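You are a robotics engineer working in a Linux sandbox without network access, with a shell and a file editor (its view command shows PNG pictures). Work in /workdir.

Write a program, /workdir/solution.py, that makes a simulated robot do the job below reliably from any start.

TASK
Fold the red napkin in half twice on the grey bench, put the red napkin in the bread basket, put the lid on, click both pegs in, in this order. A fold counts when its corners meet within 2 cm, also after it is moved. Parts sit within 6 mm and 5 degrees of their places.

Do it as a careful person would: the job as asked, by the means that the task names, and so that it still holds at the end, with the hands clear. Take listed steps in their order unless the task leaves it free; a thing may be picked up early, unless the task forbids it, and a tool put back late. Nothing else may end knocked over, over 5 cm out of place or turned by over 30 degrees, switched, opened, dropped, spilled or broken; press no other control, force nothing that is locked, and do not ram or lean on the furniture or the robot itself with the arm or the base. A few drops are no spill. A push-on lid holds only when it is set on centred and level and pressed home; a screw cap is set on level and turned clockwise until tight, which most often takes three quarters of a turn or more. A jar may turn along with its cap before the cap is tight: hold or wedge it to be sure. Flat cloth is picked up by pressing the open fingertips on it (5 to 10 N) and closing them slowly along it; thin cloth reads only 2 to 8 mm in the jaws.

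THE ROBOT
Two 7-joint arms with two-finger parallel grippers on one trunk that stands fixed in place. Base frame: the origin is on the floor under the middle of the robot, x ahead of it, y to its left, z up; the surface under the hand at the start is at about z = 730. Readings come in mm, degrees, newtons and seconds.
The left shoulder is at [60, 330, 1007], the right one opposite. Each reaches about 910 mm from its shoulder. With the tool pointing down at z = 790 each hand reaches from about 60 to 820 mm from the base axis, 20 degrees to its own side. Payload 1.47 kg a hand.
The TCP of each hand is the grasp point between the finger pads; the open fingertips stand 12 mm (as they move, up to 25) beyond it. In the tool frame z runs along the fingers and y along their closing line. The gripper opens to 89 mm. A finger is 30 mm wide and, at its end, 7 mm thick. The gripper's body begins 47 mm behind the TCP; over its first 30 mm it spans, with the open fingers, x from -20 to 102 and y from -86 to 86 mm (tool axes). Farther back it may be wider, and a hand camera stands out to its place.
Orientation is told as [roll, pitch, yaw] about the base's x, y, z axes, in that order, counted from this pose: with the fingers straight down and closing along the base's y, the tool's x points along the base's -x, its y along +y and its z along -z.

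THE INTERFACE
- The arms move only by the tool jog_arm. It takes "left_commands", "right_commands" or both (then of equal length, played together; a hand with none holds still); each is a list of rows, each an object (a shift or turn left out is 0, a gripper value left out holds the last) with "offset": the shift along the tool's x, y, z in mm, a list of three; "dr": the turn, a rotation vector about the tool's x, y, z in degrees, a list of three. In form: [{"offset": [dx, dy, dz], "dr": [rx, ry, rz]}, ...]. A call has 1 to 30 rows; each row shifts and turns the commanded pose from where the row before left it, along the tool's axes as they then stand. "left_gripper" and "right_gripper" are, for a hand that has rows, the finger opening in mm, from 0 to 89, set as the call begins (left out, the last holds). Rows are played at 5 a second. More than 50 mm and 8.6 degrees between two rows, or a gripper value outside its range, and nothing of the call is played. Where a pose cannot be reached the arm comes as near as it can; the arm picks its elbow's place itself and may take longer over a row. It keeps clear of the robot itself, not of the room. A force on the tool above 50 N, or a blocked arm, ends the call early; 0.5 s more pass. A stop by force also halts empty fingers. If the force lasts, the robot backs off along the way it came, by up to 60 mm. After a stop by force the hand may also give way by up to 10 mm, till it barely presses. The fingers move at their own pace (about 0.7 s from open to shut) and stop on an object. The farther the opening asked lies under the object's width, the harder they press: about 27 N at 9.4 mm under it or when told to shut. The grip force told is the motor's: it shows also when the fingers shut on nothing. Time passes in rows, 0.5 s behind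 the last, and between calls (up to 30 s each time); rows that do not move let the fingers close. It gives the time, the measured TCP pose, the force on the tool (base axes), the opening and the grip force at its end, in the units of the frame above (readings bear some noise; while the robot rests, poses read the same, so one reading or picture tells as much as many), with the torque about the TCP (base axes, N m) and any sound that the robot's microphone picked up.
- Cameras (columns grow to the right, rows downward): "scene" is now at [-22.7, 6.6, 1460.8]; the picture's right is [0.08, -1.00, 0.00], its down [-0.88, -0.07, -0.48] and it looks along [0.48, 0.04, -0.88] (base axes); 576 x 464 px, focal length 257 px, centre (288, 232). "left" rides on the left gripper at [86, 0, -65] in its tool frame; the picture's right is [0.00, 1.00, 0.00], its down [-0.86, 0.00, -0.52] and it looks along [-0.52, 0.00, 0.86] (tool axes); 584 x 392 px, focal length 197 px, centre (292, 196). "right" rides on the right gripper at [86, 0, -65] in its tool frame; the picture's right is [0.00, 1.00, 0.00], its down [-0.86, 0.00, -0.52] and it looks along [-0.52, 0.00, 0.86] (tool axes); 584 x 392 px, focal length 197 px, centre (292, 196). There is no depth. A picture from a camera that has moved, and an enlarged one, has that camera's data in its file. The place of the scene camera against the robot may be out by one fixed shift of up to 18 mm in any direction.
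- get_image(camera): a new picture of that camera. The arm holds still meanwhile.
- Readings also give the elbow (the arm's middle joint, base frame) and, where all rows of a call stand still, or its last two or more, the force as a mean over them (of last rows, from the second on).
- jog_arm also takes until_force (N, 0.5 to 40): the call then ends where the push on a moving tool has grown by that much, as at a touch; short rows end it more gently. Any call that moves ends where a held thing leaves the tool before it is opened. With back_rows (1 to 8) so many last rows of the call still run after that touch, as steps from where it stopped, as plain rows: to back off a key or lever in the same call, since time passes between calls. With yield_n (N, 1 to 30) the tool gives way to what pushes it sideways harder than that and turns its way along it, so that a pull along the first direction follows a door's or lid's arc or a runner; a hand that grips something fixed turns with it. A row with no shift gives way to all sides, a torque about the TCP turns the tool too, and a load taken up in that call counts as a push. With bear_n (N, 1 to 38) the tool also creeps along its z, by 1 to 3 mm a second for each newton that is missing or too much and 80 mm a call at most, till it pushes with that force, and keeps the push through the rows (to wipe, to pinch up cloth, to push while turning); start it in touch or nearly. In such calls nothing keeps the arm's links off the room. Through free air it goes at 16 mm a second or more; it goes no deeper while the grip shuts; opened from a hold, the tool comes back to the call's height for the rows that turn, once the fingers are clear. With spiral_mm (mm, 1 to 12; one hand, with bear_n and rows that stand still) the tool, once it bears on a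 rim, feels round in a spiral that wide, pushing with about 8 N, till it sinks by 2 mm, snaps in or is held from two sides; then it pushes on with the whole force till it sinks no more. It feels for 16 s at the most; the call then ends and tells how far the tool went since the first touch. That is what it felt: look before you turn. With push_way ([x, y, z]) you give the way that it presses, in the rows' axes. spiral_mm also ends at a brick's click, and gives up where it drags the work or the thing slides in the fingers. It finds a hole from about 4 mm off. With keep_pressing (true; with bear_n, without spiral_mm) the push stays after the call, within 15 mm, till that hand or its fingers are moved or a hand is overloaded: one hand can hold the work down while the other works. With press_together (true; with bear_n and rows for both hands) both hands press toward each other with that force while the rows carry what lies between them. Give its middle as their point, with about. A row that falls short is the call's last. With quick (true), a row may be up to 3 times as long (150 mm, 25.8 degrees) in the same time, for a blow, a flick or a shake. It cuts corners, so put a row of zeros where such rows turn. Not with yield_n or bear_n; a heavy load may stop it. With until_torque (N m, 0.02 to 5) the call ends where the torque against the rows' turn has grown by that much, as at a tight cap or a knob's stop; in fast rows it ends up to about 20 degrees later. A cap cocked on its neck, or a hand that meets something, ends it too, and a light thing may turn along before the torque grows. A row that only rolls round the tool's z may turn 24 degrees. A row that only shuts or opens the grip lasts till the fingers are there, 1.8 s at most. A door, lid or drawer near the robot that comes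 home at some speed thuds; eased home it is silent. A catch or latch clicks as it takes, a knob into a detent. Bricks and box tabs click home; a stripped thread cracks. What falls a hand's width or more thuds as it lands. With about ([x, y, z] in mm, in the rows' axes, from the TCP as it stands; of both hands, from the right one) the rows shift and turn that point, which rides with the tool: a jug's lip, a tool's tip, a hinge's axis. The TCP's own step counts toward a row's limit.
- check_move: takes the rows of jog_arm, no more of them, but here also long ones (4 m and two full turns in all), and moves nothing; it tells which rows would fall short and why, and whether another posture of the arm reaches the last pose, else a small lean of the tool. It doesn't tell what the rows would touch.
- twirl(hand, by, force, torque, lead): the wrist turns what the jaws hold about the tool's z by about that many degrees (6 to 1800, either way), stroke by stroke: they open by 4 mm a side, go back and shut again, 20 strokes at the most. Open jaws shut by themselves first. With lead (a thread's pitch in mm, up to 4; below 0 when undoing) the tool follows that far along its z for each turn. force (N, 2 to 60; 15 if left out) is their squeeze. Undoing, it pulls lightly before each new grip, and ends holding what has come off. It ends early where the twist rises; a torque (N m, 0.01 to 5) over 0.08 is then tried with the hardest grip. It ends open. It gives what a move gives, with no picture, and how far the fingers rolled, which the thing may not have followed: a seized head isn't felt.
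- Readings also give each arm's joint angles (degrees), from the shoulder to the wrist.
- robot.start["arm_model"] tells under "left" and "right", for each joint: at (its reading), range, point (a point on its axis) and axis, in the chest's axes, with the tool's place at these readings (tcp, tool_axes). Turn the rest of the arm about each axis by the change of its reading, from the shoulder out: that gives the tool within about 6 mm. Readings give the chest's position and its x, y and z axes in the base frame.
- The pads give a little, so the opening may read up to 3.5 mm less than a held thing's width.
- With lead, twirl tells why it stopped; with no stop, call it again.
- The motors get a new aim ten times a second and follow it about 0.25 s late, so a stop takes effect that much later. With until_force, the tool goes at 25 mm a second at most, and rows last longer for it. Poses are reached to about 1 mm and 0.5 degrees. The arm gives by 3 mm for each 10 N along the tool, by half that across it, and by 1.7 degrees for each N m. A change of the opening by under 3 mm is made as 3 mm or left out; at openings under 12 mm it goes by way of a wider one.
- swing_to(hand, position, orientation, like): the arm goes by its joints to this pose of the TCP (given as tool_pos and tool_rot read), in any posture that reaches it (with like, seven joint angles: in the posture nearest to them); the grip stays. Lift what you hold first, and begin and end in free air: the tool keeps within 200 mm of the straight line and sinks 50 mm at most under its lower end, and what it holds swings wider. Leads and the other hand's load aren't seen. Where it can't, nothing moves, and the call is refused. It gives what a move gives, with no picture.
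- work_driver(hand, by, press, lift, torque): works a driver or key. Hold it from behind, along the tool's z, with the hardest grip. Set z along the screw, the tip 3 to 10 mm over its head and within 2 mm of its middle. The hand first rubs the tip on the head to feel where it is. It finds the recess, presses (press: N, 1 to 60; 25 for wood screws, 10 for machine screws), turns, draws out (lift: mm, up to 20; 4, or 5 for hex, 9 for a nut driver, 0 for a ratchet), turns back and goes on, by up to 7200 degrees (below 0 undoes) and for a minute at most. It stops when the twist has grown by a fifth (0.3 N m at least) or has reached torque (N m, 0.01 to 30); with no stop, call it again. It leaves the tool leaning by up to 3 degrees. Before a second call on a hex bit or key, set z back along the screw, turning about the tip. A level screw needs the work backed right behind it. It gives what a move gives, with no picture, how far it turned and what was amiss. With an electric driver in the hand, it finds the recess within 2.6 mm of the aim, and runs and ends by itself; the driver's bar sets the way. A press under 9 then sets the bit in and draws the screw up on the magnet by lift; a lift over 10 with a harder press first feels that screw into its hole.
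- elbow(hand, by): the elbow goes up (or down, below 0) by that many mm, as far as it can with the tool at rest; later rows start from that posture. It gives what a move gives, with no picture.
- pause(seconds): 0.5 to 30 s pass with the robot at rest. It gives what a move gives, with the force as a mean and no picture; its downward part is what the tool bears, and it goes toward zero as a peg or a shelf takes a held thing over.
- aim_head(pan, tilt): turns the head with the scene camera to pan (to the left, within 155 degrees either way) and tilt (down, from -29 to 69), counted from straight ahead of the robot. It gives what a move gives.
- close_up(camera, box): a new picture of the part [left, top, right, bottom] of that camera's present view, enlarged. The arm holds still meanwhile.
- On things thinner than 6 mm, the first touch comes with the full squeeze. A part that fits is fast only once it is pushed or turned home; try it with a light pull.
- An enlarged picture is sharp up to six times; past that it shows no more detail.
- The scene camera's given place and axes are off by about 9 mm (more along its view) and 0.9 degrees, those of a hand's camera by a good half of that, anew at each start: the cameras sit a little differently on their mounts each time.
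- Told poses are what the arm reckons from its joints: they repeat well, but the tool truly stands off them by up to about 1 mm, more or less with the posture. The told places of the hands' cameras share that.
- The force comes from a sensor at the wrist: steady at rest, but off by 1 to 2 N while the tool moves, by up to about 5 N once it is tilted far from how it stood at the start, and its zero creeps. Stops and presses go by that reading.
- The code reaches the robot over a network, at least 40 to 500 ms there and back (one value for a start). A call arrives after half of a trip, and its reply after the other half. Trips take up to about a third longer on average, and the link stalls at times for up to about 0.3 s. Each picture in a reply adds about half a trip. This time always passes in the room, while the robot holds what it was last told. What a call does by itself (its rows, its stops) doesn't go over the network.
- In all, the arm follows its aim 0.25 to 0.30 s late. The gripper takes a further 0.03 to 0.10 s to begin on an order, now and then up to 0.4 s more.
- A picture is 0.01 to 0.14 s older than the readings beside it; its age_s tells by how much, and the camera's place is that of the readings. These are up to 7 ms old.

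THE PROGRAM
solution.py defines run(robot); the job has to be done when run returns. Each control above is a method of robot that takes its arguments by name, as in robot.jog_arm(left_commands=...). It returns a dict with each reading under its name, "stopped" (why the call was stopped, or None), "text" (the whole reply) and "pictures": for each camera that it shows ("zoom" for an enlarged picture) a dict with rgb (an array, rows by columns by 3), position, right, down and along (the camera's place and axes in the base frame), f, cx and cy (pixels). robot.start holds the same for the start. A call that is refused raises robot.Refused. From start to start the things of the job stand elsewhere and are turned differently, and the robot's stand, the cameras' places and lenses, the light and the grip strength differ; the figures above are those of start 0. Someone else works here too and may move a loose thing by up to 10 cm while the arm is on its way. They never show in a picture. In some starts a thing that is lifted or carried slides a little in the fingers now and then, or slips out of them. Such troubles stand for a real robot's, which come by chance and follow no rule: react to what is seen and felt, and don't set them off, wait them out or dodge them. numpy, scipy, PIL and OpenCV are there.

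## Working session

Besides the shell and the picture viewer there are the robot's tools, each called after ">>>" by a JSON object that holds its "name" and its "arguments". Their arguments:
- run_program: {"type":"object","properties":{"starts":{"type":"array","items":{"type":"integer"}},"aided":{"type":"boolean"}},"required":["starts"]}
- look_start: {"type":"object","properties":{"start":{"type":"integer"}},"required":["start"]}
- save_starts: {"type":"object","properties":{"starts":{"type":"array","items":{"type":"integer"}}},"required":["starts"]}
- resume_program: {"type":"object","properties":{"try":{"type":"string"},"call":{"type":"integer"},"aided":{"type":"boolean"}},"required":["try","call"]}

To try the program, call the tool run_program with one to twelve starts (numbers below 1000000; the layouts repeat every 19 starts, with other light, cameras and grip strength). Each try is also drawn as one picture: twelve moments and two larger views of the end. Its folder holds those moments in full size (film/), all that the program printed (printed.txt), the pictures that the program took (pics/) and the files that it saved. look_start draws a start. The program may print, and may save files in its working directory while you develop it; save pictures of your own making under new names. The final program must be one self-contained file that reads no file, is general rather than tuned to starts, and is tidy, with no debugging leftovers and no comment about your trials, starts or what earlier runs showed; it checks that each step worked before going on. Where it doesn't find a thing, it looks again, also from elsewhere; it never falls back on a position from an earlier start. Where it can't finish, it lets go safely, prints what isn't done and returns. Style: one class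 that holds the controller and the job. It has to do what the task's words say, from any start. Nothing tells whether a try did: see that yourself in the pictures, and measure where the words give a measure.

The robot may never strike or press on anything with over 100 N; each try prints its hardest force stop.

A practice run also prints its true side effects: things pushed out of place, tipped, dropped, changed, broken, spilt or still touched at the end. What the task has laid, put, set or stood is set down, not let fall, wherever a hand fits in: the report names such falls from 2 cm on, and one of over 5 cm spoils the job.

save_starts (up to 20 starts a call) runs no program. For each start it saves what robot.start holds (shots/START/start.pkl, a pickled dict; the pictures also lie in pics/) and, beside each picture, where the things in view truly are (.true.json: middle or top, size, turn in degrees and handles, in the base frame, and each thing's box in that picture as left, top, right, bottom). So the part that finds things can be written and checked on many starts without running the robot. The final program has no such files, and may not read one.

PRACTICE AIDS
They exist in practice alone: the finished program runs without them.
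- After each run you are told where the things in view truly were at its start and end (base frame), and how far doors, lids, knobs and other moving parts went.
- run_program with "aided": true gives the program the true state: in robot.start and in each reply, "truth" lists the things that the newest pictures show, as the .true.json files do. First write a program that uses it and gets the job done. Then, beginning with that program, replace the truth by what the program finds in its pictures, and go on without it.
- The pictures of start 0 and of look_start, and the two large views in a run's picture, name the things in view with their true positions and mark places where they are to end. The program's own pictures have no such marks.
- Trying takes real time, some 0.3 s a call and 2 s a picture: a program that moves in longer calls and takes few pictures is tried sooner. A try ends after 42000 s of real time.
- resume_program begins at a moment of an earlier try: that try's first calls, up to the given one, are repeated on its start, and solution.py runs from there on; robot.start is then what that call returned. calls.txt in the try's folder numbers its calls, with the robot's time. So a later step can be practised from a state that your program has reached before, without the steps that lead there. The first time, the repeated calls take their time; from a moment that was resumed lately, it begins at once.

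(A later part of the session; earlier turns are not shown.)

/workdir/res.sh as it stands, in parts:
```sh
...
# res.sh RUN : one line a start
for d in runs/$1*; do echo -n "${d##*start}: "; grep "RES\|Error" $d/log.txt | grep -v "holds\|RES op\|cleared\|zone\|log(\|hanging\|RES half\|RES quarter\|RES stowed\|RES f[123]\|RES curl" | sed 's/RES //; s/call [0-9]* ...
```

>>> {"name": "run_program", "arguments": {"starts": [67,68,69,70,71,72,73,74,75,77,78,79], "aided": true}}

```text
start 67: the program ran to its end; ended at 328 s after 137 calls; force stops 0; side effects: none; picture: runs/118_start67/film.png
truly, at the start (base frame, mm): red napkin middle [500.0, -1.0, 751.0], its own corners [[588.0, 59.0, 731.0], [526.0, -45.0, 731.0], [488.0, -45.0, 767.0], [422.0, 116.0, 731.0]], 28% lying open; grey bench top [525.0, 40.0, 730.0], turned -90.0 degrees; bread basket top [584.0, -372.0, 734.0], turned -115.0 degrees; bread basket middle [584.0, -372.0, 757.0], turned -115.0 degrees; woven basket lid middle [422.0, 401.0, 757.0], turned -99.0 degrees; red lid peg middle [373.0, 209.0, 740.0], turned 10.0 degrees; red lid peg middle [665.0, 147.0, 740.0], turned 152.0 degrees
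truly, at the end (base frame, mm): red napkin middle [587.0, -43.0, 747.0], its own corners [[519.0, -44.0, 734.0], [676.0, 74.0, 742.0], [547.0, -89.0, 731.0], [536.0, -84.0, 735.0]], 24% lying open; grey bench top [525.0, 40.0, 730.0], turned -90.0 degrees; bread basket top [584.0, -372.0, 734.0], turned -115.0 degrees; bread basket middle [584.0, -372.0, 757.0], turned -115.0 degrees; woven basket lid middle [422.0, 401.0, 757.0], turned -99.0 degrees; red lid peg middle [628.0, 377.0, 741.0], turned 136.0 degrees; red lid peg middle [671.0, 249.0, 741.0], turned -90.0 degrees
ERR

start 68: the program ran to its end; ended at 297 s after 126 calls; force stops 0; side effects: none; picture: runs/118_start68/film.png
truly, at the start (base frame, mm): red napkin middle [569.0, 9.0, 754.0], its own corners [[657.0, 98.0, 736.0], [614.0, -18.0, 731.0], [642.0, -4.0, 777.0], [515.0, 84.0, 731.0]], 22% lying open; grey bench top [625.0, -10.0, 730.0], turned -90.0 degrees; bread basket top [631.0, -361.0, 734.0], turned 3.0 degrees; bread basket middle [631.0, -361.0, 757.0], turned 3.0 degrees; woven basket lid middle [511.0, 324.0, 757.0], turned -88.0 degrees; red lid peg middle [732.0, 328.0, 740.0], turned 2.0 degrees; red lid peg middle [820.0, 224.0, 740.0], turned 75.0 degrees
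truly, at the end (base frame, mm): red napkin middle [490.0, -4.0, 731.0], its own corners [[660.0, -172.0, 735.0], [634.0, 152.0, 731.0], [367.0, 164.0, 733.0], [371.0, -161.0, 756.0]], 89% lying open; grey bench top [625.0, -10.0, 730.0], turned -90.0 degrees; bread basket top [631.0, -361.0, 734.0], turned 3.0 degrees; bread basket middle [631.0, -361.0, 757.0], turned 3.0 degrees; woven basket lid middle [510.0, 365.0, 757.0], turned -88.0 degrees; red lid peg middle [732.0, 328.0, 740.0], turned 2.0 degrees; red lid peg middle [820.0, 224.0, 740.0], turned 75.0 degrees
truly, parts that move: second right window handle turns from 0 (shut) to 90 (open) degrees: 0 at the start, 0 to 0 on the way, 0 at the end; second left window handle turns from 0 (shut) to 90 (open) degrees: 0 at the start, 0 to 0 on the way, 0 at the end
ERR

start 69: the program ran to its end; ended at 326 s after 151 calls; force stops 0; side effects: none; picture: runs/118_start69/film.png
truly, at the start (base frame, mm): red napkin middle [487.0, 25.0, 752.0], its own corners [[596.0, 49.0, 731.0], [514.0, -28.0, 731.0], [513.0, -47.0, 752.0], [441.0, 119.0, 731.0]], 25% lying open; grey bench top [525.0, 40.0, 730.0], turned -90.0 degrees; bread basket top [549.0, -293.0, 734.0], turned -135.0 degrees; bread basket middle [549.0, -293.0, 757.0], turned -135.0 degrees; woven basket lid middle [550.0, 480.0, 757.0], turned -76.0 degrees; red lid peg middle [314.0, 85.0, 740.0], turned -36.0 degrees; red lid peg middle [293.0, 251.0, 740.0], turned 140.0 degrees
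truly, at the end (base frame, mm): red napkin middle [555.0, -293.0, 738.0], its own corners [[447.0, -298.0, 735.0], [439.0, -283.0, 735.0], [434.0, -285.0, 735.0], [450.0, -285.0, 737.0]], 26% lying open; grey bench top [525.0, 40.0, 730.0], turned -90.0 degrees; bread basket top [549.0, -293.0, 734.0], turned -135.0 degrees; bread basket middle [549.0, -293.0, 757.0], turned -135.0 degrees; woven basket lid middle [550.0, 480.0, 757.0], turned -76.0 degrees; red lid peg middle [385.0, 303.0, 741.0], turned -46.0 degrees; red lid peg middle [308.0, 302.0, 741.0], turned -91.0 degrees; second right window handle middle [879.0, -285.0, 1347.0], turned to 0.0 degrees (shut 0.0, open 90.0)
truly, parts that move: second right window handle turns from 0 (shut) to 90 (open) degrees: 0 at the start, 0 to 0 on the way, 0 at the end; second left window handle turns from 0 (shut) to 90 (open) degrees: 0 at the start, 0 to 0 on the way, 0 at the end
ERR

start 70: the program ran to its end; ended at 333 s after 141 calls; force stops 0; side effects: none; picture: runs/118_start70/film.png
truly, at the start (base frame, mm): red napkin middle [426.0, 38.0, 750.0], its own corners [[520.0, 85.0, 731.0], [451.0, -18.0, 731.0], [446.0, -89.0, 735.0], [336.0, 157.0, 731.0]], 30% lying open; grey bench top [475.0, 40.0, 730.0], turned -90.0 degrees; bread basket top [407.0, -263.0, 734.0], turned -86.0 degrees; bread basket middle [407.0, -263.0, 757.0], turned -86.0 degrees; woven basket lid middle [395.0, 505.0, 757.0], turned 59.0 degrees; red lid peg middle [395.0, 155.0, 740.0], turned -43.0 degrees; red lid peg middle [582.0, 99.0, 740.0], turned -16.0 degrees
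truly, at the end (base frame, mm): red napkin middle [578.0, 9.0, 748.0], its own corners [[494.0, -27.0, 732.0], [667.0, 104.0, 745.0], [579.0, 12.0, 738.0], [553.0, -66.0, 733.0]], 24% lying open; grey bench top [475.0, 40.0, 730.0], turned -90.0 degrees; bread basket top [407.0, -263.0, 734.0], turned -86.0 degrees; bread basket middle [407.0, -263.0, 757.0], turned -86.0 degrees; woven basket lid middle [395.0, 505.0, 757.0], turned 59.0 degrees; red lid peg middle [395.0, 298.0, 741.0], turned -46.0 degrees; red lid peg middle [624.0, 300.0, 740.0], turned -47.0 degrees
ERR

start 71: the program ran to its end; ended at 321 s after 149 calls; force stops 0; side effects: none; picture: runs/118_start71/film.png
truly, at the start (base frame, mm): red napkin middle [426.0, -62.0, 750.0], its own corners [[520.0, -15.0, 731.0], [451.0, -118.0, 731.0], [446.0, -189.0, 735.0], [336.0, 57.0, 731.0]], 30% lying open; grey bench top [475.0, -60.0, 730.0], turned -90.0 degrees; bread basket top [364.0, -414.0, 734.0], turned 17.0 degrees; bread basket middle [364.0, -414.0, 757.0], turned 17.0 degrees; woven basket lid middle [349.0, 252.0, 757.0], turned -103.0 degrees; red lid peg middle [543.0, -142.0, 740.0], turned 35.0 degrees; red lid peg middle [614.0, 323.0, 740.0], turned 94.0 degrees
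truly, at the end (base frame, mm): red napkin middle [527.0, -67.0, 741.0], its own corners [[546.0, -92.0, 731.0], [377.0, -90.0, 736.0], [416.0, 71.0, 731.0], [646.0, 25.0, 731.0]], 44% lying open; grey bench top [475.0, -60.0, 730.0], turned -90.0 degrees; bread basket top [364.0, -414.0, 734.0], turned 17.0 degrees; bread basket middle [364.0, -414.0, 757.0], turned 17.0 degrees; woven basket lid middle [348.0, 306.0, 757.0], turned -102.0 degrees; red lid peg middle [623.0, 183.0, 741.0], turned -46.0 degrees; red lid peg middle [614.0, 323.0, 740.0], turned 94.0 degrees
ERR

start 72: the program ran to its end; ended at 361 s after 160 calls; force stops 0; side effects: none; picture: runs/118_start72/film.png
truly, at the start (base frame, mm): red napkin middle [594.0, -50.0, 749.0], its own corners [[688.0, 17.0, 731.0], [627.0, -85.0, 731.0], [610.0, -103.0, 753.0], [505.0, 56.0, 731.0]], 29% lying open; grey bench top [575.0, -10.0, 730.0], turned -90.0 degrees; bread basket top [623.0, -369.0, 734.0], turned 26.0 degrees; bread basket middle [623.0, -369.0, 757.0], turned 26.0 degrees; woven basket lid middle [492.0, 342.0, 757.0], turned 106.0 degrees; red lid peg middle [666.0, 81.0, 740.0], turned -154.0 degrees; red lid peg middle [772.0, 119.0, 740.0], turned 12.0 degrees
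truly, at the end (base frame, mm): red napkin middle [616.0, -19.0, 739.0], its own corners [[655.0, -43.0, 730.0], [622.0, -39.0, 730.0], [685.0, 90.0, 731.0], [695.0, 40.0, 731.0]], 27% lying open; grey bench top [575.0, -10.0, 730.0], turned -90.0 degrees; bread basket top [623.0, -369.0, 734.0], turned 26.0 degrees; bread basket middle [623.0, -369.0, 757.0], turned 26.0 degrees; woven basket lid middle [492.0, 342.0, 757.0], turned 106.0 degrees; red lid peg middle [716.0, 293.0, 741.0], turned 91.0 degrees; red lid peg middle [721.0, 229.0, 741.0], turned -101.0 degrees
ERR

start 73: the program ran to its end; ended at 306 s after 148 calls; force stops 0; side effects: none; picture: runs/118_start73/film.png
truly, at the start (base frame, mm): red napkin middle [526.0, -12.0, 750.0], its own corners [[620.0, 35.0, 731.0], [551.0, -68.0, 731.0], [546.0, -139.0, 735.0], [436.0, 107.0, 731.0]], 30% lying open; grey bench top [575.0, -10.0, 730.0], turned -90.0 degrees; bread basket top [500.0, -342.0, 734.0], turned 170.0 degrees; bread basket middle [500.0, -342.0, 757.0], turned 170.0 degrees; woven basket lid middle [471.0, 366.0, 757.0], turned -93.0 degrees; red lid peg middle [775.0, 201.0, 740.0], turned -22.0 degrees; red lid peg middle [703.0, -76.0, 740.0], turned -146.0 degrees
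truly, at the end (base frame, mm): red napkin middle [561.0, 8.0, 739.0], its own corners [[651.0, -77.0, 731.0], [477.0, 36.0, 731.0], [663.0, 97.0, 741.0], [638.0, 64.0, 732.0]], 40% lying open; grey bench top [575.0, -10.0, 730.0], turned -90.0 degrees; bread basket top [500.0, -342.0, 734.0], turned 170.0 degrees; bread basket middle [500.0, -342.0, 757.0], turned 170.0 degrees; woven basket lid middle [471.0, 366.0, 757.0], turned -93.0 degrees; red lid peg middle [717.0, 258.0, 741.0], turned 138.0 degrees; red lid peg middle [761.0, -266.0, 741.0], turned -110.0 degrees
truly, parts that move: second left window handle turns from 0 (shut) to 90 (open) degrees: 0 at the start, 0 to 0 on the way, 0 at the end; second right window handle turns from 0 (shut) to 90 (open) degrees: 0 at the start, 0 to 0 on the way, 0 at the end
Trying again: something slipped out of a hand
ERR

start 74: the program ran to its end; ended at 353 s after 170 calls; force stops 0; side effects: none; picture: runs/118_start74/film.png
truly, at the start (base frame, mm): red napkin middle [376.0, -6.0, 752.0], its own corners [[478.0, 29.0, 731.0], [400.0, -66.0, 731.0], [357.0, -136.0, 739.0], [320.0, 113.0, 731.0]], 31% lying open; grey bench top [475.0, 40.0, 730.0], turned -90.0 degrees; bread basket top [362.0, -408.0, 734.0], turned -171.0 degrees; bread basket middle [362.0, -408.0, 757.0], turned -171.0 degrees; woven basket lid middle [366.0, 447.0, 757.0], turned 164.0 degrees; red lid peg middle [592.0, 142.0, 740.0], turned 101.0 degrees; red lid peg middle [273.0, 206.0, 740.0], turned 124.0 degrees
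truly, at the end (base frame, mm): red napkin middle [520.0, -9.0, 733.0], its own corners [[657.0, 160.0, 732.0], [656.0, -173.0, 732.0], [356.0, -189.0, 731.0], [351.0, 157.0, 731.0]], 88% lying open; grey bench top [475.0, 40.0, 730.0], turned -90.0 degrees; bread basket top [362.0, -408.0, 734.0], turned -171.0 degrees; bread basket middle [362.0, -408.0, 757.0], turned -171.0 degrees; woven basket lid middle [366.0, 447.0, 757.0], turned 164.0 degrees; red lid peg middle [621.0, 252.0, 741.0], turned -92.0 degrees; red lid peg middle [276.0, 259.0, 741.0], turned 91.0 degrees
Trying again: only one layer of the napkin was caught
ERR

start 75: the program ran to its end; ended at 360 s after 162 calls; force stops 0; side effects: none; picture: runs/118_start75/film.png
truly, at the start (base frame, mm): red napkin middle [536.0, -35.0, 752.0], its own corners [[640.0, 11.0, 731.0], [572.0, -97.0, 731.0], [568.0, -71.0, 767.0], [435.0, 71.0, 731.0]], 27% lying open; grey bench top [575.0, -10.0, 730.0], turned -90.0 degrees; bread basket top [506.0, -443.0, 734.0], turned -178.0 degrees; bread basket middle [506.0, -443.0, 757.0], turned -178.0 degrees; woven basket lid middle [447.0, 371.0, 757.0], turned -179.0 degrees; red lid peg middle [590.0, 162.0, 740.0], turned 31.0 degrees; red lid peg middle [780.0, 7.0, 740.0], turned -125.0 degrees
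truly, at the end (base frame, mm): red napkin middle [504.0, -463.0, 736.0], its own corners [[420.0, -383.0, 735.0], [426.0, -383.0, 741.0], [422.0, -378.0, 737.0], [425.0, -378.0, 735.0]], 26% lying open; grey bench top [575.0, -10.0, 730.0], turned -90.0 degrees; bread basket top [506.0, -443.0, 734.0], turned -178.0 degrees; bread basket middle [506.0, -443.0, 757.0], turned -178.0 degrees; woven basket lid middle [447.0, 371.0, 757.0], turned -179.0 degrees; red lid peg middle [718.0, 233.0, 741.0], turned -103.0 degrees; red lid peg middle [712.0, 304.0, 741.0], turned -90.0 degrees
truly, parts that move: second right window handle turns from 0 (shut) to 90 (open) degrees: 0 at the start, 0 to 0 on the way, 0 at the end; second left window handle turns from 0 (shut) to 90 (open) degrees: 0 at the start, 0 to 0 on the way, 0 at the end
ERR

start 77: the program ran to its end; ended at 312 s after 125 calls; force stops 0; side effects: none; picture: runs/118_start77/film.png
truly, at the start (base frame, mm): red napkin middle [487.0, -15.0, 752.0], its own corners [[581.0, 15.0, 745.0], [512.0, -66.0, 731.0], [494.0, -62.0, 778.0], [433.0, 114.0, 731.0]], 26% lying open; grey bench top [525.0, 40.0, 730.0], turned -90.0 degrees; bread basket top [464.0, -425.0, 734.0], turned -170.0 degrees; bread basket middle [464.0, -425.0, 757.0], turned -170.0 degrees; woven basket lid middle [439.0, 481.0, 757.0], turned -178.0 degrees; red lid peg middle [617.0, 142.0, 740.0], turned 132.0 degrees; red lid peg middle [373.0, 201.0, 740.0], turned 159.0 degrees
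truly, at the end (base frame, mm): red napkin middle [420.0, -2.0, 732.0], its own corners [[594.0, 159.0, 738.0], [576.0, -169.0, 740.0], [247.0, -162.0, 731.0], [258.0, 162.0, 731.0]], 94% lying open; grey bench top [525.0, 40.0, 730.0], turned -90.0 degrees; bread basket top [464.0, -425.0, 734.0], turned -170.0 degrees; bread basket middle [464.0, -425.0, 757.0], turned -170.0 degrees; woven basket lid middle [439.0, 481.0, 757.0], turned -178.0 degrees; red lid peg middle [667.0, 258.0, 741.0], turned 91.0 degrees; red lid peg middle [373.0, 251.0, 741.0], turned -92.0 degrees
ERR

start 78: the program ran to its end; ended at 398 s after 175 calls; force stops 1, the hardest at 50 N; side effects: none; picture: runs/118_start78/film.png
truly, at the start (base frame, mm): red napkin middle [526.0, -34.0, 748.0], its own corners [[641.0, 12.0, 734.0], [553.0, -87.0, 731.0], [552.0, -162.0, 749.0], [427.0, 89.0, 731.0]], 32% lying open; bread basket top [602.0, -346.0, 734.0], turned -153.0 degrees; bread basket middle [602.0, -346.0, 757.0], turned -153.0 degrees; woven basket lid middle [458.0, 342.0, 757.0], turned 16.0 degrees; red lid peg middle [607.0, 93.0, 740.0], turned 148.0 degrees; red lid peg middle [692.0, 43.0, 740.0], turned -157.0 degrees
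truly, at the end (base frame, mm): red napkin middle [601.0, -356.0, 738.0], its own corners [[499.0, -321.0, 735.0], [500.0, -311.0, 735.0], [491.0, -314.0, 735.0], [493.0, -319.0, 737.0]], 25% lying open; grey bench top [575.0, -10.0, 730.0], turned -90.0 degrees; bread basket top [602.0, -346.0, 734.0], turned -153.0 degrees; bread basket middle [602.0, -346.0, 757.0], turned -153.0 degrees; woven basket lid middle [460.0, 371.0, 757.0], turned 16.0 degrees; red lid peg middle [717.0, 248.0, 741.0], turned -91.0 degrees; red lid peg middle [709.0, 312.0, 741.0], turned 99.0 degrees; second right window handle middle [929.0, -335.0, 1347.0], turned to 0.0 degrees (shut 0.0, open 90.0)
truly, parts that move: second right window handle turns from 0 (shut) to 90 (open) degrees: 0 at the start, 0 to 0 on the way, 0 at the end; second left window handle turns from 0 (shut) to 90 (open) degrees: 0 at the start, 0 to 0 on the way, 0 at the end
ERR

start 79: the program ran to its end; ended at 348 s after 145 calls; force stops 0; side effects: none; picture: runs/118_start79/film.png
truly, at the start (base frame, mm): red napkin middle [404.0, 1.0, 751.0], its own corners [[472.0, 85.0, 732.0], [430.0, -34.0, 730.0], [445.0, -38.0, 731.0], [356.0, 54.0, 731.0]], 20% lying open; grey bench top [475.0, -10.0, 730.0], turned -90.0 degrees; bread basket top [458.0, -444.0, 734.0], turned 134.0 degrees; bread basket middle [458.0, -444.0, 757.0], turned 134.0 degrees; woven basket lid middle [378.0, 337.0, 757.0], turned -94.0 degrees; red lid peg middle [705.0, 162.0, 740.0], turned 73.0 degrees; red lid peg middle [691.0, 291.0, 740.0], turned 101.0 degrees; second right window handle middle [829.0, -335.0, 1347.0], turned to 0.0 degrees (shut 0.0, open 90.0)
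truly, at the end (base frame, mm): red napkin middle [517.0, -27.0, 740.0], its own corners [[503.0, -130.0, 756.0], [440.0, -2.0, 731.0], [625.0, 70.0, 742.0], [639.0, 53.0, 743.0]], 40% lying open; grey bench top [475.0, -10.0, 730.0], turned -90.0 degrees; bread basket top [458.0, -444.0, 734.0], turned 134.0 degrees; bread basket middle [458.0, -444.0, 757.0], turned 134.0 degrees; woven basket lid middle [378.0, 337.0, 757.0], turned -94.0 degrees; red lid peg middle [623.0, 220.0, 741.0], turned -92.0 degrees; red lid peg middle [691.0, 291.0, 740.0], turned 101.0 degrees
truly, parts that move: second right window handle turns from 0 (shut) to 90 (open) degrees: 0 at the start, 0 to 0 on the way, 0 at the end; second left window handle turns from 0 (shut) to 90 (open) degrees: 0 at the start, 0 to 0 on the way, 0 at the end
ERR
```

```bash
cd /workdir; for d in runs/118_*; do echo "== ${d##*start}"; grep "RES" $d/log.txt | grep -v "holds\|RES op\|RES half\|RES quarter\|RES stowed\|RES f[123]\|RES curl" | sed 's/RES //; s/call [0-9]* t [0-9]* sides.*open//; s/=== //; s/PRINT Trying again: /!/; s/ u \[.*//; s/\(p[0-9]*s\? *[0-9.]*\) top.*/\1/; s/hanging.*\(max [0-9]*\).*/hang \1/' | tr -s ' ' | tr '\n' '|'; echo; done
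```

```text
== 67
p0s 0.28|p0s 0.28|p0s 0.28|p1 0.78|p1s 0.97|p2 0.98|p2s 1.0|curl c1 true 1 seen 0|curl c3 true 1 seen 0|hang max 347|half true 6 seen 6|draw 34 lift 15|flat T -2 4 B -3 -1 top 10.0|d0 T 8 4 B 5 0 top 29.0|d22 T 32 4 B 30 0 top 29.0|d34 T 44 4 B 42 0 top 35.0|ridge 3.2 2.8|shut T 75 3 B 42 0 top 36.0|hang max 33|quarter true 32 seen 27|TOP| ok = _work(job, *a); mark(job, 'part%d' % job.robot.n); log('part', ok, 'min', round((time.time() - T0) / 60))|
== 68
p0s 0.22|p0s 0.22|p1 0.43|p2 0.65|p2s 0.73|p3 0.84|p3s 0.85|p4 0.98|p4s 0.99|curl c3 true 19 seen 21|FLIP| ok = _work(job, *a); mark(job, 'part%d' % job.robot.n); log('part', ok, 'min', round((time.time() - T0) / 60))|
== 69
p0s 0.25|p0s 0.25|p0s 0.25|p1 0.61|p1s 0.81|p2 0.98|curl c1 true 1 seen -2|curl c3 true 19 seen 18|FLIP|p3 1.0|curl c3 true 1 seen 2|curl c1 true 6 seen 3|hang max 341|half true 13 seen 14|draw 22 lift 5|flat T 0 1 B -5 1 top 16.0|d0 T 7 0 B 2 0 top 20.0|d22 T 34 0 B 29 0 top 28.0|ridge 2.7 2.7|shut T 38 0 B 31 1 top 27.0|hang max 22|quarter true 17 seen 11|scoop 3.6 err 20|moved 20|moved 21|stowed true 18 seen 15|part True min 36|
== 70
p0s 0.3|p0s 0.3|p0s 0.3|p1 0.64|p1s 0.74|p2 0.96|p2s 0.99|curl c1 true 5 seen 6|curl c3 true 1 seen 0|hang max 350|half true 8 seen 7|draw 34 lift 5|flat T -4 1 B -2 0 top 18.0|d0 T 3 0 B 3 0 top 23.0|d22 T 25 0 B 24 0 top 29.0|d34 T 34 0 B 33 0 top 33.0|ridge 4.0 3.3|shut T 66 0 B 38 0 top 32.0|hang max 29|quarter true 30 seen 26|TOP| ok = _work(job, *a); mark(job, 'part%d' % job.robot.n); log('part', ok, 'min', round((time.time() - T0) / 60))|
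== 71
p0s 0.3|p0s 0.3|p0s 0.3|p1 0.62|p1s 0.71|p2 0.97|p2s 0.99|curl c3 true 2 seen -1|curl c1 true 2 seen 3|hang max 339|half true 11 seen 9|draw 46 lift 5|flat T -4 2 B -4 1 top 17.0|d0 T 1 2 B 0 1 top 20.0|d22 T 29 2 B 25 1 top 33.0|d34 T 39 2 B 36 1 top 37.0|d46 T 49 2 B 45 1 top 37.0|ridge 4.1 4.1|shut T 75 -9 B 71 -9 top 30.0|hang max 63|quarter true 61 seen 73|TOP| ok = _work(job, *a); mark(job, 'part%d' % job.robot.n); log('part', ok, 'min', round((time.time() - T0) / 60))|
== 72
p0s 0.29|p0s 0.29|p0s 0.29|p1 0.65|p1s 0.75|p2 0.87|p2s 0.89|p3 0.98|p3s 0.98|curl c3 true 1 seen -1|curl c1 true 1 seen 1|hang max 347|half true 5 seen 5|draw 22 lift 15|flat T -4 -1 B -7 -4 top 17.0|d0 T 8 0 B 3 -2 top 30.0|d22 T 31 0 B 25 -2 top 30.0|ridge 3.5 12.8|shut T 47 -8 B 41 -10 top 30.0|hang max 114|quarter true 122 seen 65|TOP| ok = _work(job, *a); mark(job, 'part%d' % job.robot.n); log('part', ok, 'min', round((time.time() - T0) / 60))|
== 73
p0s 0.3|p0s 0.3|!something slipped out of a hand|p0s 0.3|p1 0.67|p1s 0.76|p2 0.98|p2s 0.99|curl c3 true 2 seen -2|curl c1 true 5 seen 7|hang max 344|half true 11 seen 7|draw 34 lift 15|flat T 0 0 B -2 -4 top 18.0|d0 T 10 1 B 8 -3 top 30.0|d22 T 35 1 B 32 -3 top 31.0|d34 T 46 1 B 43 -3 top 35.0|ridge 3.7 12.4|shut T 64 -8 B 60 -12 top 30.0|hang max 58|quarter true 67 seen 69|TOP| ok = _work(job, *a); mark(job, 'part%d' % job.robot.n); log('part', ok, 'min', round((time.time() - T0) / 60))|
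== 74
p0s 0.31|p0s 0.31|p0s 0.31|p1 0.81|p1s 0.99|curl c1 true 10 seen 12|FLIP|p2 0.99|curl c3 true 12 seen 12|FLIP|p3 0.99|p3s 1.0|curl c1 true 1 seen 4|curl c3 true 1 seen -2|hang max 351|half true 7 seen 7|draw 46 lift 15|flat T -6 0 B -4 -5 top 12.0|!only one layer of the napkin was caught|half true 6 seen 99|TOP| ok = _work(job, *a); mark(job, 'part%d' % job.robot.n); log('part', ok, 'min', round((time.time() - T0) / 60))|
== 75
p0s 0.27|p0s 0.27|p0s 0.27|p0s 0.27|p1 0.65|p1s 0.65|p2 0.97|p2s 0.98|curl c1 true 1 seen 2|curl c3 true 1 seen 0|hang max 347|half true 4 seen 8|draw 22 lift 5|flat T -4 3 B -6 1 top 14.0|d0 T 5 3 B 1 0 top 20.0|d22 T 29 3 B 24 0 top 29.0|ridge 2.9 2.9|shut T 37 2 B 29 0 top 26.0|hang max 34|quarter true 14 seen 9|scoop 4.0 err 13|moved 11|moved 8|stowed true 8 seen 8|part True min 37|
== 77
p0s 0.26|p0s 0.26|p0s 0.26|p1 0.66|p1s 0.82|p2 0.98|curl c1 true 6 seen 5|curl c3 true 15 seen 16|FLIP|p3 0.9|p3s 0.9|p4 1.0|curl c3 true 17 seen 16|FLIP| ok = _work(job, *a); mark(job, 'part%d' % job.robot.n); log('part', ok, 'min', round((time.time() - T0) / 60))|
== 78
p0s 0.32|p0s 0.32|p0s 0.32|p0s 0.32|p1 0.63|p1s 0.75|p2 0.99|curl c1 true 2 seen 2|curl c3 true 18 seen 16|FLIP|p3 1.0|curl c3 true 5 seen 0|curl c1 true 1 seen 2|hang max 350|half true 12 seen 7|draw 22 lift 15|flat T 3 6 B -5 0 top 16.0|d0 T 15 5 B 6 -2 top 29.0|d22 T 41 4 B 32 -1 top 30.0|ridge 3.5 2.9|shut T 41 4 B 32 -1 top 30.0|hang max 36|quarter true 20 seen 13|scoop 3.2 err 18|moved 19|moved 11|stowed true 10 seen 5|part True min 39|
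== 79
p0s 0.2|p0s 0.2|p1 0.4|p2 0.67|p2s 0.82|p3 0.95|p3s 1.0|curl c3 true 6 seen 6|curl c1 true 12 seen 8|hang max 345|half true 27 seen 4|draw 34 lift 15|flat T -3 0 B 12 -9 top 14.0|d0 T 4 -1 B 18 -11 top 29.0|d22 T 26 -1 B 38 -10 top 29.0|d34 T 38 -1 B 50 -9 top 31.0|ridge 3.3 12.0|shut T 54 -6 B 62 -15 top 32.0|hang max 122|quarter true 129 seen 99|TOP| ok = _work(job, *a); mark(job, 'part%d' % job.robot.n); log('part', ok, 'min', round((time.time() - T0) / 60))|
```

```bash
cd /workdir; cp -r src src_v9; wc -l src/*.py dev/mb.py dev/m4.py; cat src/a_geometry.py src/a_hand.py
```

```text
   219 src/a_geometry.py
    79 src/a_hand.py
   137 src/b_things.py
   238 src/c_cloth.py
   342 src/d_control.py
   278 src/e_rigid.py
   408 src/f_cloth.py
   134 src/g_job.py
    71 dev/mb.py
    30 dev/m4.py
  1936 total
"""Fold the napkin twice, lay it in the bread basket, put the lid on and click both pegs in."""
from types import SimpleNamespace

import cv2
import numpy as np
from scipy import ndimage, spatial
from scipy.optimize import least_squares
from scipy.spatial.transform import Rotation

# The robot (mm). Hand poses are those of the tip of the closed fingers.
HANDS = ('left', 'right')
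SIDE = {'left': 1, 'right': -1}
SHOULDER = {'left': np.array([60., 330, 1007]), 'right': np.array([60., -330, 1007])}
TIP = 25.
ARM_REACH, ARM_SPAN, WRIST_BACK, WRIST_ASIDE = 634., 405., 272., 76.
TOOL_DOWN = np.diag([-1., 1, -1])
CAMERA_PLACE = np.array([86.4, 0, -89.7])
CAMERA_AXES = np.array([[0, -.8562, -.5166], [1, 0, 0], [0, -.5166, .8562]])
CAMERA_TILT = 31.1
PAD_HALF, PAD_SHORT = 15., 13.
BEND = .45
FREE_ROWS = 0.15
UP = np.array([0., 0, 1])

# The bench and the things on it (mm).
BENCH_Z, BENCH_DEPTH, BENCH_HALF = 730., 600., 640.
SILL_OUT, SILL_LOW = 32., 905.
HOLE_OUT, BASKET_HOLE, LID_HOLE, BASKET_INNER = 145., 4.5, 6.7, 110.
BLOCK_TOP, TAB_TOP, KNOB_MIDDLE, RACK_TOP = 34., 5., 44., 25.
PEG_RADIUS, PEG_LENGTH, PEG_TOP = 10.5, 46., 66.5
KNOB_GRIP, PIN_GRIP, HEAD_GRIP = 34., 19., 14.
NAPKIN, CHECK, STRIPE = 340., 34., 6.
FIRST_FOLD, RIDGE, DRAW, RIDGE_GAP, SCOOP, STACK = 60., 47., 50., 128., 33., 2.3


# ---------------------------------------------------------------- geometry

def vec(*parts):
    return np.array(parts, float)


def norm(v):
    return float(np.linalg.norm(v))


def unit(v):
    return np.asarray(v, float) / max(norm(v), 1e-9)


def at(p, height=0.):
    """The point that lies so high over the bench at p."""
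    return vec(p[0], p[1], BENCH_Z + height)


def heading(degrees):
    return vec(np.cos(np.radians(degrees)), np.sin(np.radians(degrees)), 0)


def bearing(v):
    return float(np.degrees(np.arctan2(v[1], v[0])))


def across(v):
    return vec(-v[1], v[0], 0)


def wrap(degrees, period=360.):
    return (degrees + period / 2) % period - period / 2


def spin(degrees):
    """The matrix of a rotation vector given in degrees."""
    return Rotation.from_rotvec(np.radians(degrees)).as_matrix()


def tool_axes(yaw, lean=(0, 0, 0)):
    """Tool axes for a yaw and a lean; the lean is the way, in degrees, that the fingers point."""
    return spin(-across(lean)) @ spin(UP * yaw) @ TOOL_DOWN


def yaw_and_lean(axes):
    z = axes[:, 2]
    lean = unit(vec(z[0], z[1], 0)) * np.degrees(np.arccos(np.clip(-z[2], -1, 1)))
    return bearing(-(spin(across(lean)) @ axes)[:, 0]), lean


def tip_rise(opening):
    """How far the fingertips draw back as the jaws open."""
    return 55 * (1 - np.sqrt(1 - (max(opening / 2 - 8.5, 0) / 55) ** 2))


# ---------------------------------------------------------------- pictures

def make_view(picture, mount=None):
    """A picture with its camera, corrected by the mount error (shift and turn, camera axes)."""
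    axes = np.column_stack([picture[k] for k in ('right', 'down', 'along')]).astype(float)
    place = np.array(picture['position'], float)
    if mount is not None:
        place, axes = place + axes @ mount[:3], axes @ spin(mount[3:])
    return SimpleNamespace(rgb=np.asarray(picture['rgb']), place=place, axes=axes, f=picture['f'],
                           centre=vec(picture['cx'], picture['cy']))


def project(view, points):
    d = (np.asarray(points, float) - view.place) @ view.axes
    return view.centre + view.f * d[..., :2] / np.maximum(d[..., 2:], 1e-6)


def lift_to(view, point, height):
    """Where the sight line through a point meets the level so high over the bench."""
    ray = np.asarray(point, float) - view.place
    return view.place + ray * (BENCH_Z + height - view.place[2]) / ray[..., 2:]


def meeting_point(views, points):
    """Where the sight lines of some views, each through its point, come nearest to each other."""
    rays = [unit(point - view.place) for view, point in zip(views, points)]
    planes = [np.eye(3) - np.outer(ray, ray) for ray in rays]
    return np.linalg.solve(sum(planes), sum(plane @ view.place for plane, view in zip(planes, views)))


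def make_grid(centre, half, step):
    """A map of the bench: rows run along x, columns along y."""
    half = np.broadcast_to(half, 2)
    x, y = (centre[k] + np.arange(-half[k], half[k] + step / 2, step) for k in (0, 1))
    return SimpleNamespace(origin=vec(x[0], y[0]), step=step, shape=(len(x), len(y)),
                           xy=np.stack(np.meshgrid(x, y, indexing='ij'), -1))


def cells(grid, points):
    """Row and column of points on a map."""
    return (np.asarray(points, float)[..., :2] - grid.origin) / grid.step


def sample(grid, image, points, order=1):
    return ndimage.map_coordinates(image, np.moveaxis(cells(grid, points), -1, 0), order=order, mode='nearest')


def top_view(view, grid, height=0.):
    """The picture laid on a level, and the part of that map that it shows clear of the fingers."""
    z = np.broadcast_to(BENCH_Z + np.asarray(height, float), grid.shape)
    uv = project(view, np.dstack([grid.xy, z]))
    rows, columns = view.rgb.shape[:2]
    seen = ((uv[..., 0] > 1) & (uv[..., 0] < columns - 1) & (uv[..., 1] > 1)
            & (uv[..., 1] < min(rows - 1, view.centre[1] + FREE_ROWS * view.f)))
    uv = np.clip(uv - .5, -9, 9999).astype(np.float32)
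    return cv2.remap(view.rgb, uv[..., 0], uv[..., 1], cv2.INTER_LINEAR).astype(np.float32), seen


def disc(radius):
    size = 2 * max(int(round(radius)), 1) + 1
    return cv2.getStructuringElement(cv2.MORPH_ELLIPSE, (size, size))


def morph(mask, operation, radius):
    return cv2.morphologyEx(mask.astype(np.uint8), operation, disc(radius)) > 0


def blobs(mask):
    """The connected parts of a mask, largest first."""
    labels, count = ndimage.label(mask)
    sizes = np.bincount(labels.ravel())[1:]
    return [labels == k + 1 for k in np.argsort(-sizes)[:min(count, 25)]]


def pad_edges(opening):
    """The far edge and the end of each finger pad, with a point on the pad (camera axes)."""
    edges = []
    for y in (-opening / 2, opening / 2):
        middle = (0, y, -PAD_SHORT - 20)
        edges.append([(-PAD_HALF, y, -PAD_SHORT - 5), (-PAD_HALF, y, -PAD_SHORT - 36), middle])
        edges.append([(4 - PAD_HALF, y, -PAD_SHORT), (PAD_HALF - 4, y, -PAD_SHORT), middle])
    return (np.array(edges) - CAMERA_PLACE) @ CAMERA_AXES


def trace_edge(grey, start, end, inside):
    """Points of the straight outline of a dark pad that runs near the line from start to end."""
    normal = across(unit(end - start))[:2]
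    normal *= -np.sign(normal @ (inside - start))
    along, offsets = np.linspace(0, 1, 41), np.arange(-60, 60.1, .5)
    points = start + along[:, None, None] * (end - start) + offsets[None, :, None] * normal
    profile = ndimage.map_coordinates(grey, [points[..., 1] - .5, points[..., 0] - .5], order=1, mode='nearest')
    slope = np.gradient(profile, axis=1)
    plain = np.roll(ndimage.maximum_filter1d(abs(slope), 24, axis=1), 22, axis=1) < 1.5
    votes = np.clip(slope / (profile + 12), 0, .03) * plain
    best, track = -1, None
    for slant in range(-20, 21):
        shifts = np.round((along - .5) * slant).astype(int)
        score = ndimage.gaussian_filter(np.mean([np.roll(v, -s) for v, s in zip(votes, shifts)], 0), 1.)[16:-16]
        if score.max() > best:
            best, track = score.max(), 16 + score.argmax() + shifts
    found = []
    for row, guess in enumerate(track):
        k = guess - 4 + slope[row, guess - 4:guess + 5].argmax()
        before, peak, after = slope[row, k - 1:k + 2]
        if peak > max(.5, before, after):
            found.append(points[row, k] + normal * .25 * (before - after) / (before - 2 * peak + after))
    return np.reshape(found, (-1, 2))


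def fit_mount(view, opening):
    """The error of a hand camera's mount from the open fingers in its picture, and the fit's miss in pixels."""
    def pixels(points, mount):
        d = (points - mount[:3]) @ spin(mount[3:])
        return view.centre + view.f * d[..., :2] / d[..., 2:]

    def misses(mount):
        lines = pixels(edges, mount)
        parts = [(found - a) @ across(unit(b - a))[:2] for (a, b, _), found in zip(lines, traced)]
        return np.concatenate(parts + [mount[:3] * .07, mount[3:] * .7])

    edges = pad_edges(opening)
    grey = ndimage.gaussian_filter(view.rgb.mean(2), 1.)
    mount = np.zeros(6)
    for _ in range(3):
        traced = [trace_edge(grey, *line) for line in pixels(edges, mount)]
        traced = [found if len(found) >= 20 else found[:0] for found in traced]
        mount = least_squares(misses, mount, loss='soft_l1', f_scale=.3).x
    return mount, float(np.percentile(abs(misses(mount)[:-6]), 70)) if all(map(len, traced)) else np.inf


# ---------------------------------------------------------------- the hand's shape and reach

def make_pose(tip, yaw, lean=(0, 0, 0)):
    return SimpleNamespace(tip=vec(*tip), yaw=float(yaw), lean=vec(*lean), axes=tool_axes(yaw, lean))


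def shifted(pose, shift):
    return make_pose(pose.tip + shift, pose.yaw, pose.lean)


def between(a, b, share):
    return make_pose(a.tip + share * (b.tip - a.tip), a.yaw + share * (b.yaw - a.yaw), a.lean + share * (b.lean - a.lean))


def outward(hand, point):
    return unit(at(point) - at(SHOULDER[hand]))


def hand_for(point):
    return 'left' if point[1] > -70 else 'right'


def wrist_yaw(hand, point, yaw):
    """The same yaw, counted the way that the wrist can roll to it, and its distance from mid range."""
    middle = bearing(outward(hand, point)) + 180
    return middle + wrap(yaw - middle), abs(wrap(yaw - middle))


def overreach(hand, pose):
    """How far beyond the arm's reach a pose lies (below 0: within)."""
    z, arm = pose.axes[:, 2], pose.tip - SHOULDER[hand]
    return norm(arm - WRIST_BACK * z - WRIST_ASIDE * unit(arm - z * (arm @ z))) - ARM_REACH


def cramp(hand, pose):
    """By how much a pose lies too near to the shoulder (below 0: not)."""
    return -overreach(hand, pose) - ARM_SPAN


def lean_apart(gap):
    """By how many degrees two hands lean away from each other when their tips are so near."""
    return float(np.clip(.25 * (185 - gap), 0, 20))


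def fingertips(pose, opening):
    """The corners of both fingertips."""
    corners = [(x, side * y, -tip_rise(opening)) for x in (-PAD_HALF, PAD_HALF) for side in (-1, 1)
               for y in (opening / 2, opening / 2 + 7)]
    return pose.tip + np.array(corners) @ pose.axes.T


def skimming(pose, opening, gap):
    """The pose raised till its lowest fingertip is so far over the level of its tip."""
    return shifted(pose, UP * (gap + pose.tip[2] - fingertips(pose, opening)[:, 2].min()))


def hull(pose, opening):
    """Points on the outside of a hand; the first eight are the fingertips."""
    links = [(x, side * (52 + .39 * opening) * share, z) for x in (-12, 12) for side in (-1, 1)
             for z, share in ((-45, .66), (-70, 1))]
    palm = [(x, y, z) for x in (-24, 34) for y in (-50, 50) for z in range(-72, -180, -25)]
    camera = [(x, y, z) for x, z in ((85, -88), (111, -110), (98, -126)) for y in (-16, 16)]
    box = [(-56, y, z) for y in (-19, 19) for z in (-105, -126, -147)]
    wrist = [(*((56 if z == -190 else 40) * heading(a)[:2]), z) for a in range(0, 360, 45) for z in range(-190, -330, -22)]
    return np.vstack([fingertips(pose, opening), pose.tip + np.array(links + palm + camera + box + wrist) @ pose.axes.T])


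def box_distance(points, centre, yaw, half, rounding=0.):
    """The distance of points from a box that lies on the bench (below 0: inside)."""
    d = (np.asarray(points, float)[..., :2] - centre[:2]) @ np.column_stack([heading(yaw), heading(yaw + 90)])[:2]
    q = abs(d) - vec(*half) + rounding
    return np.linalg.norm(np.maximum(q, 0), axis=-1) + np.minimum(q.max(-1), 0) - rounding


def weave_distance(points, thing):
    return np.minimum(box_distance(points, thing.centre, thing.yaw, (thing.half, thing.half), 35),
                      box_distance(points, thing.centre, thing.yaw, (HOLE_OUT + 14, 17)))
```

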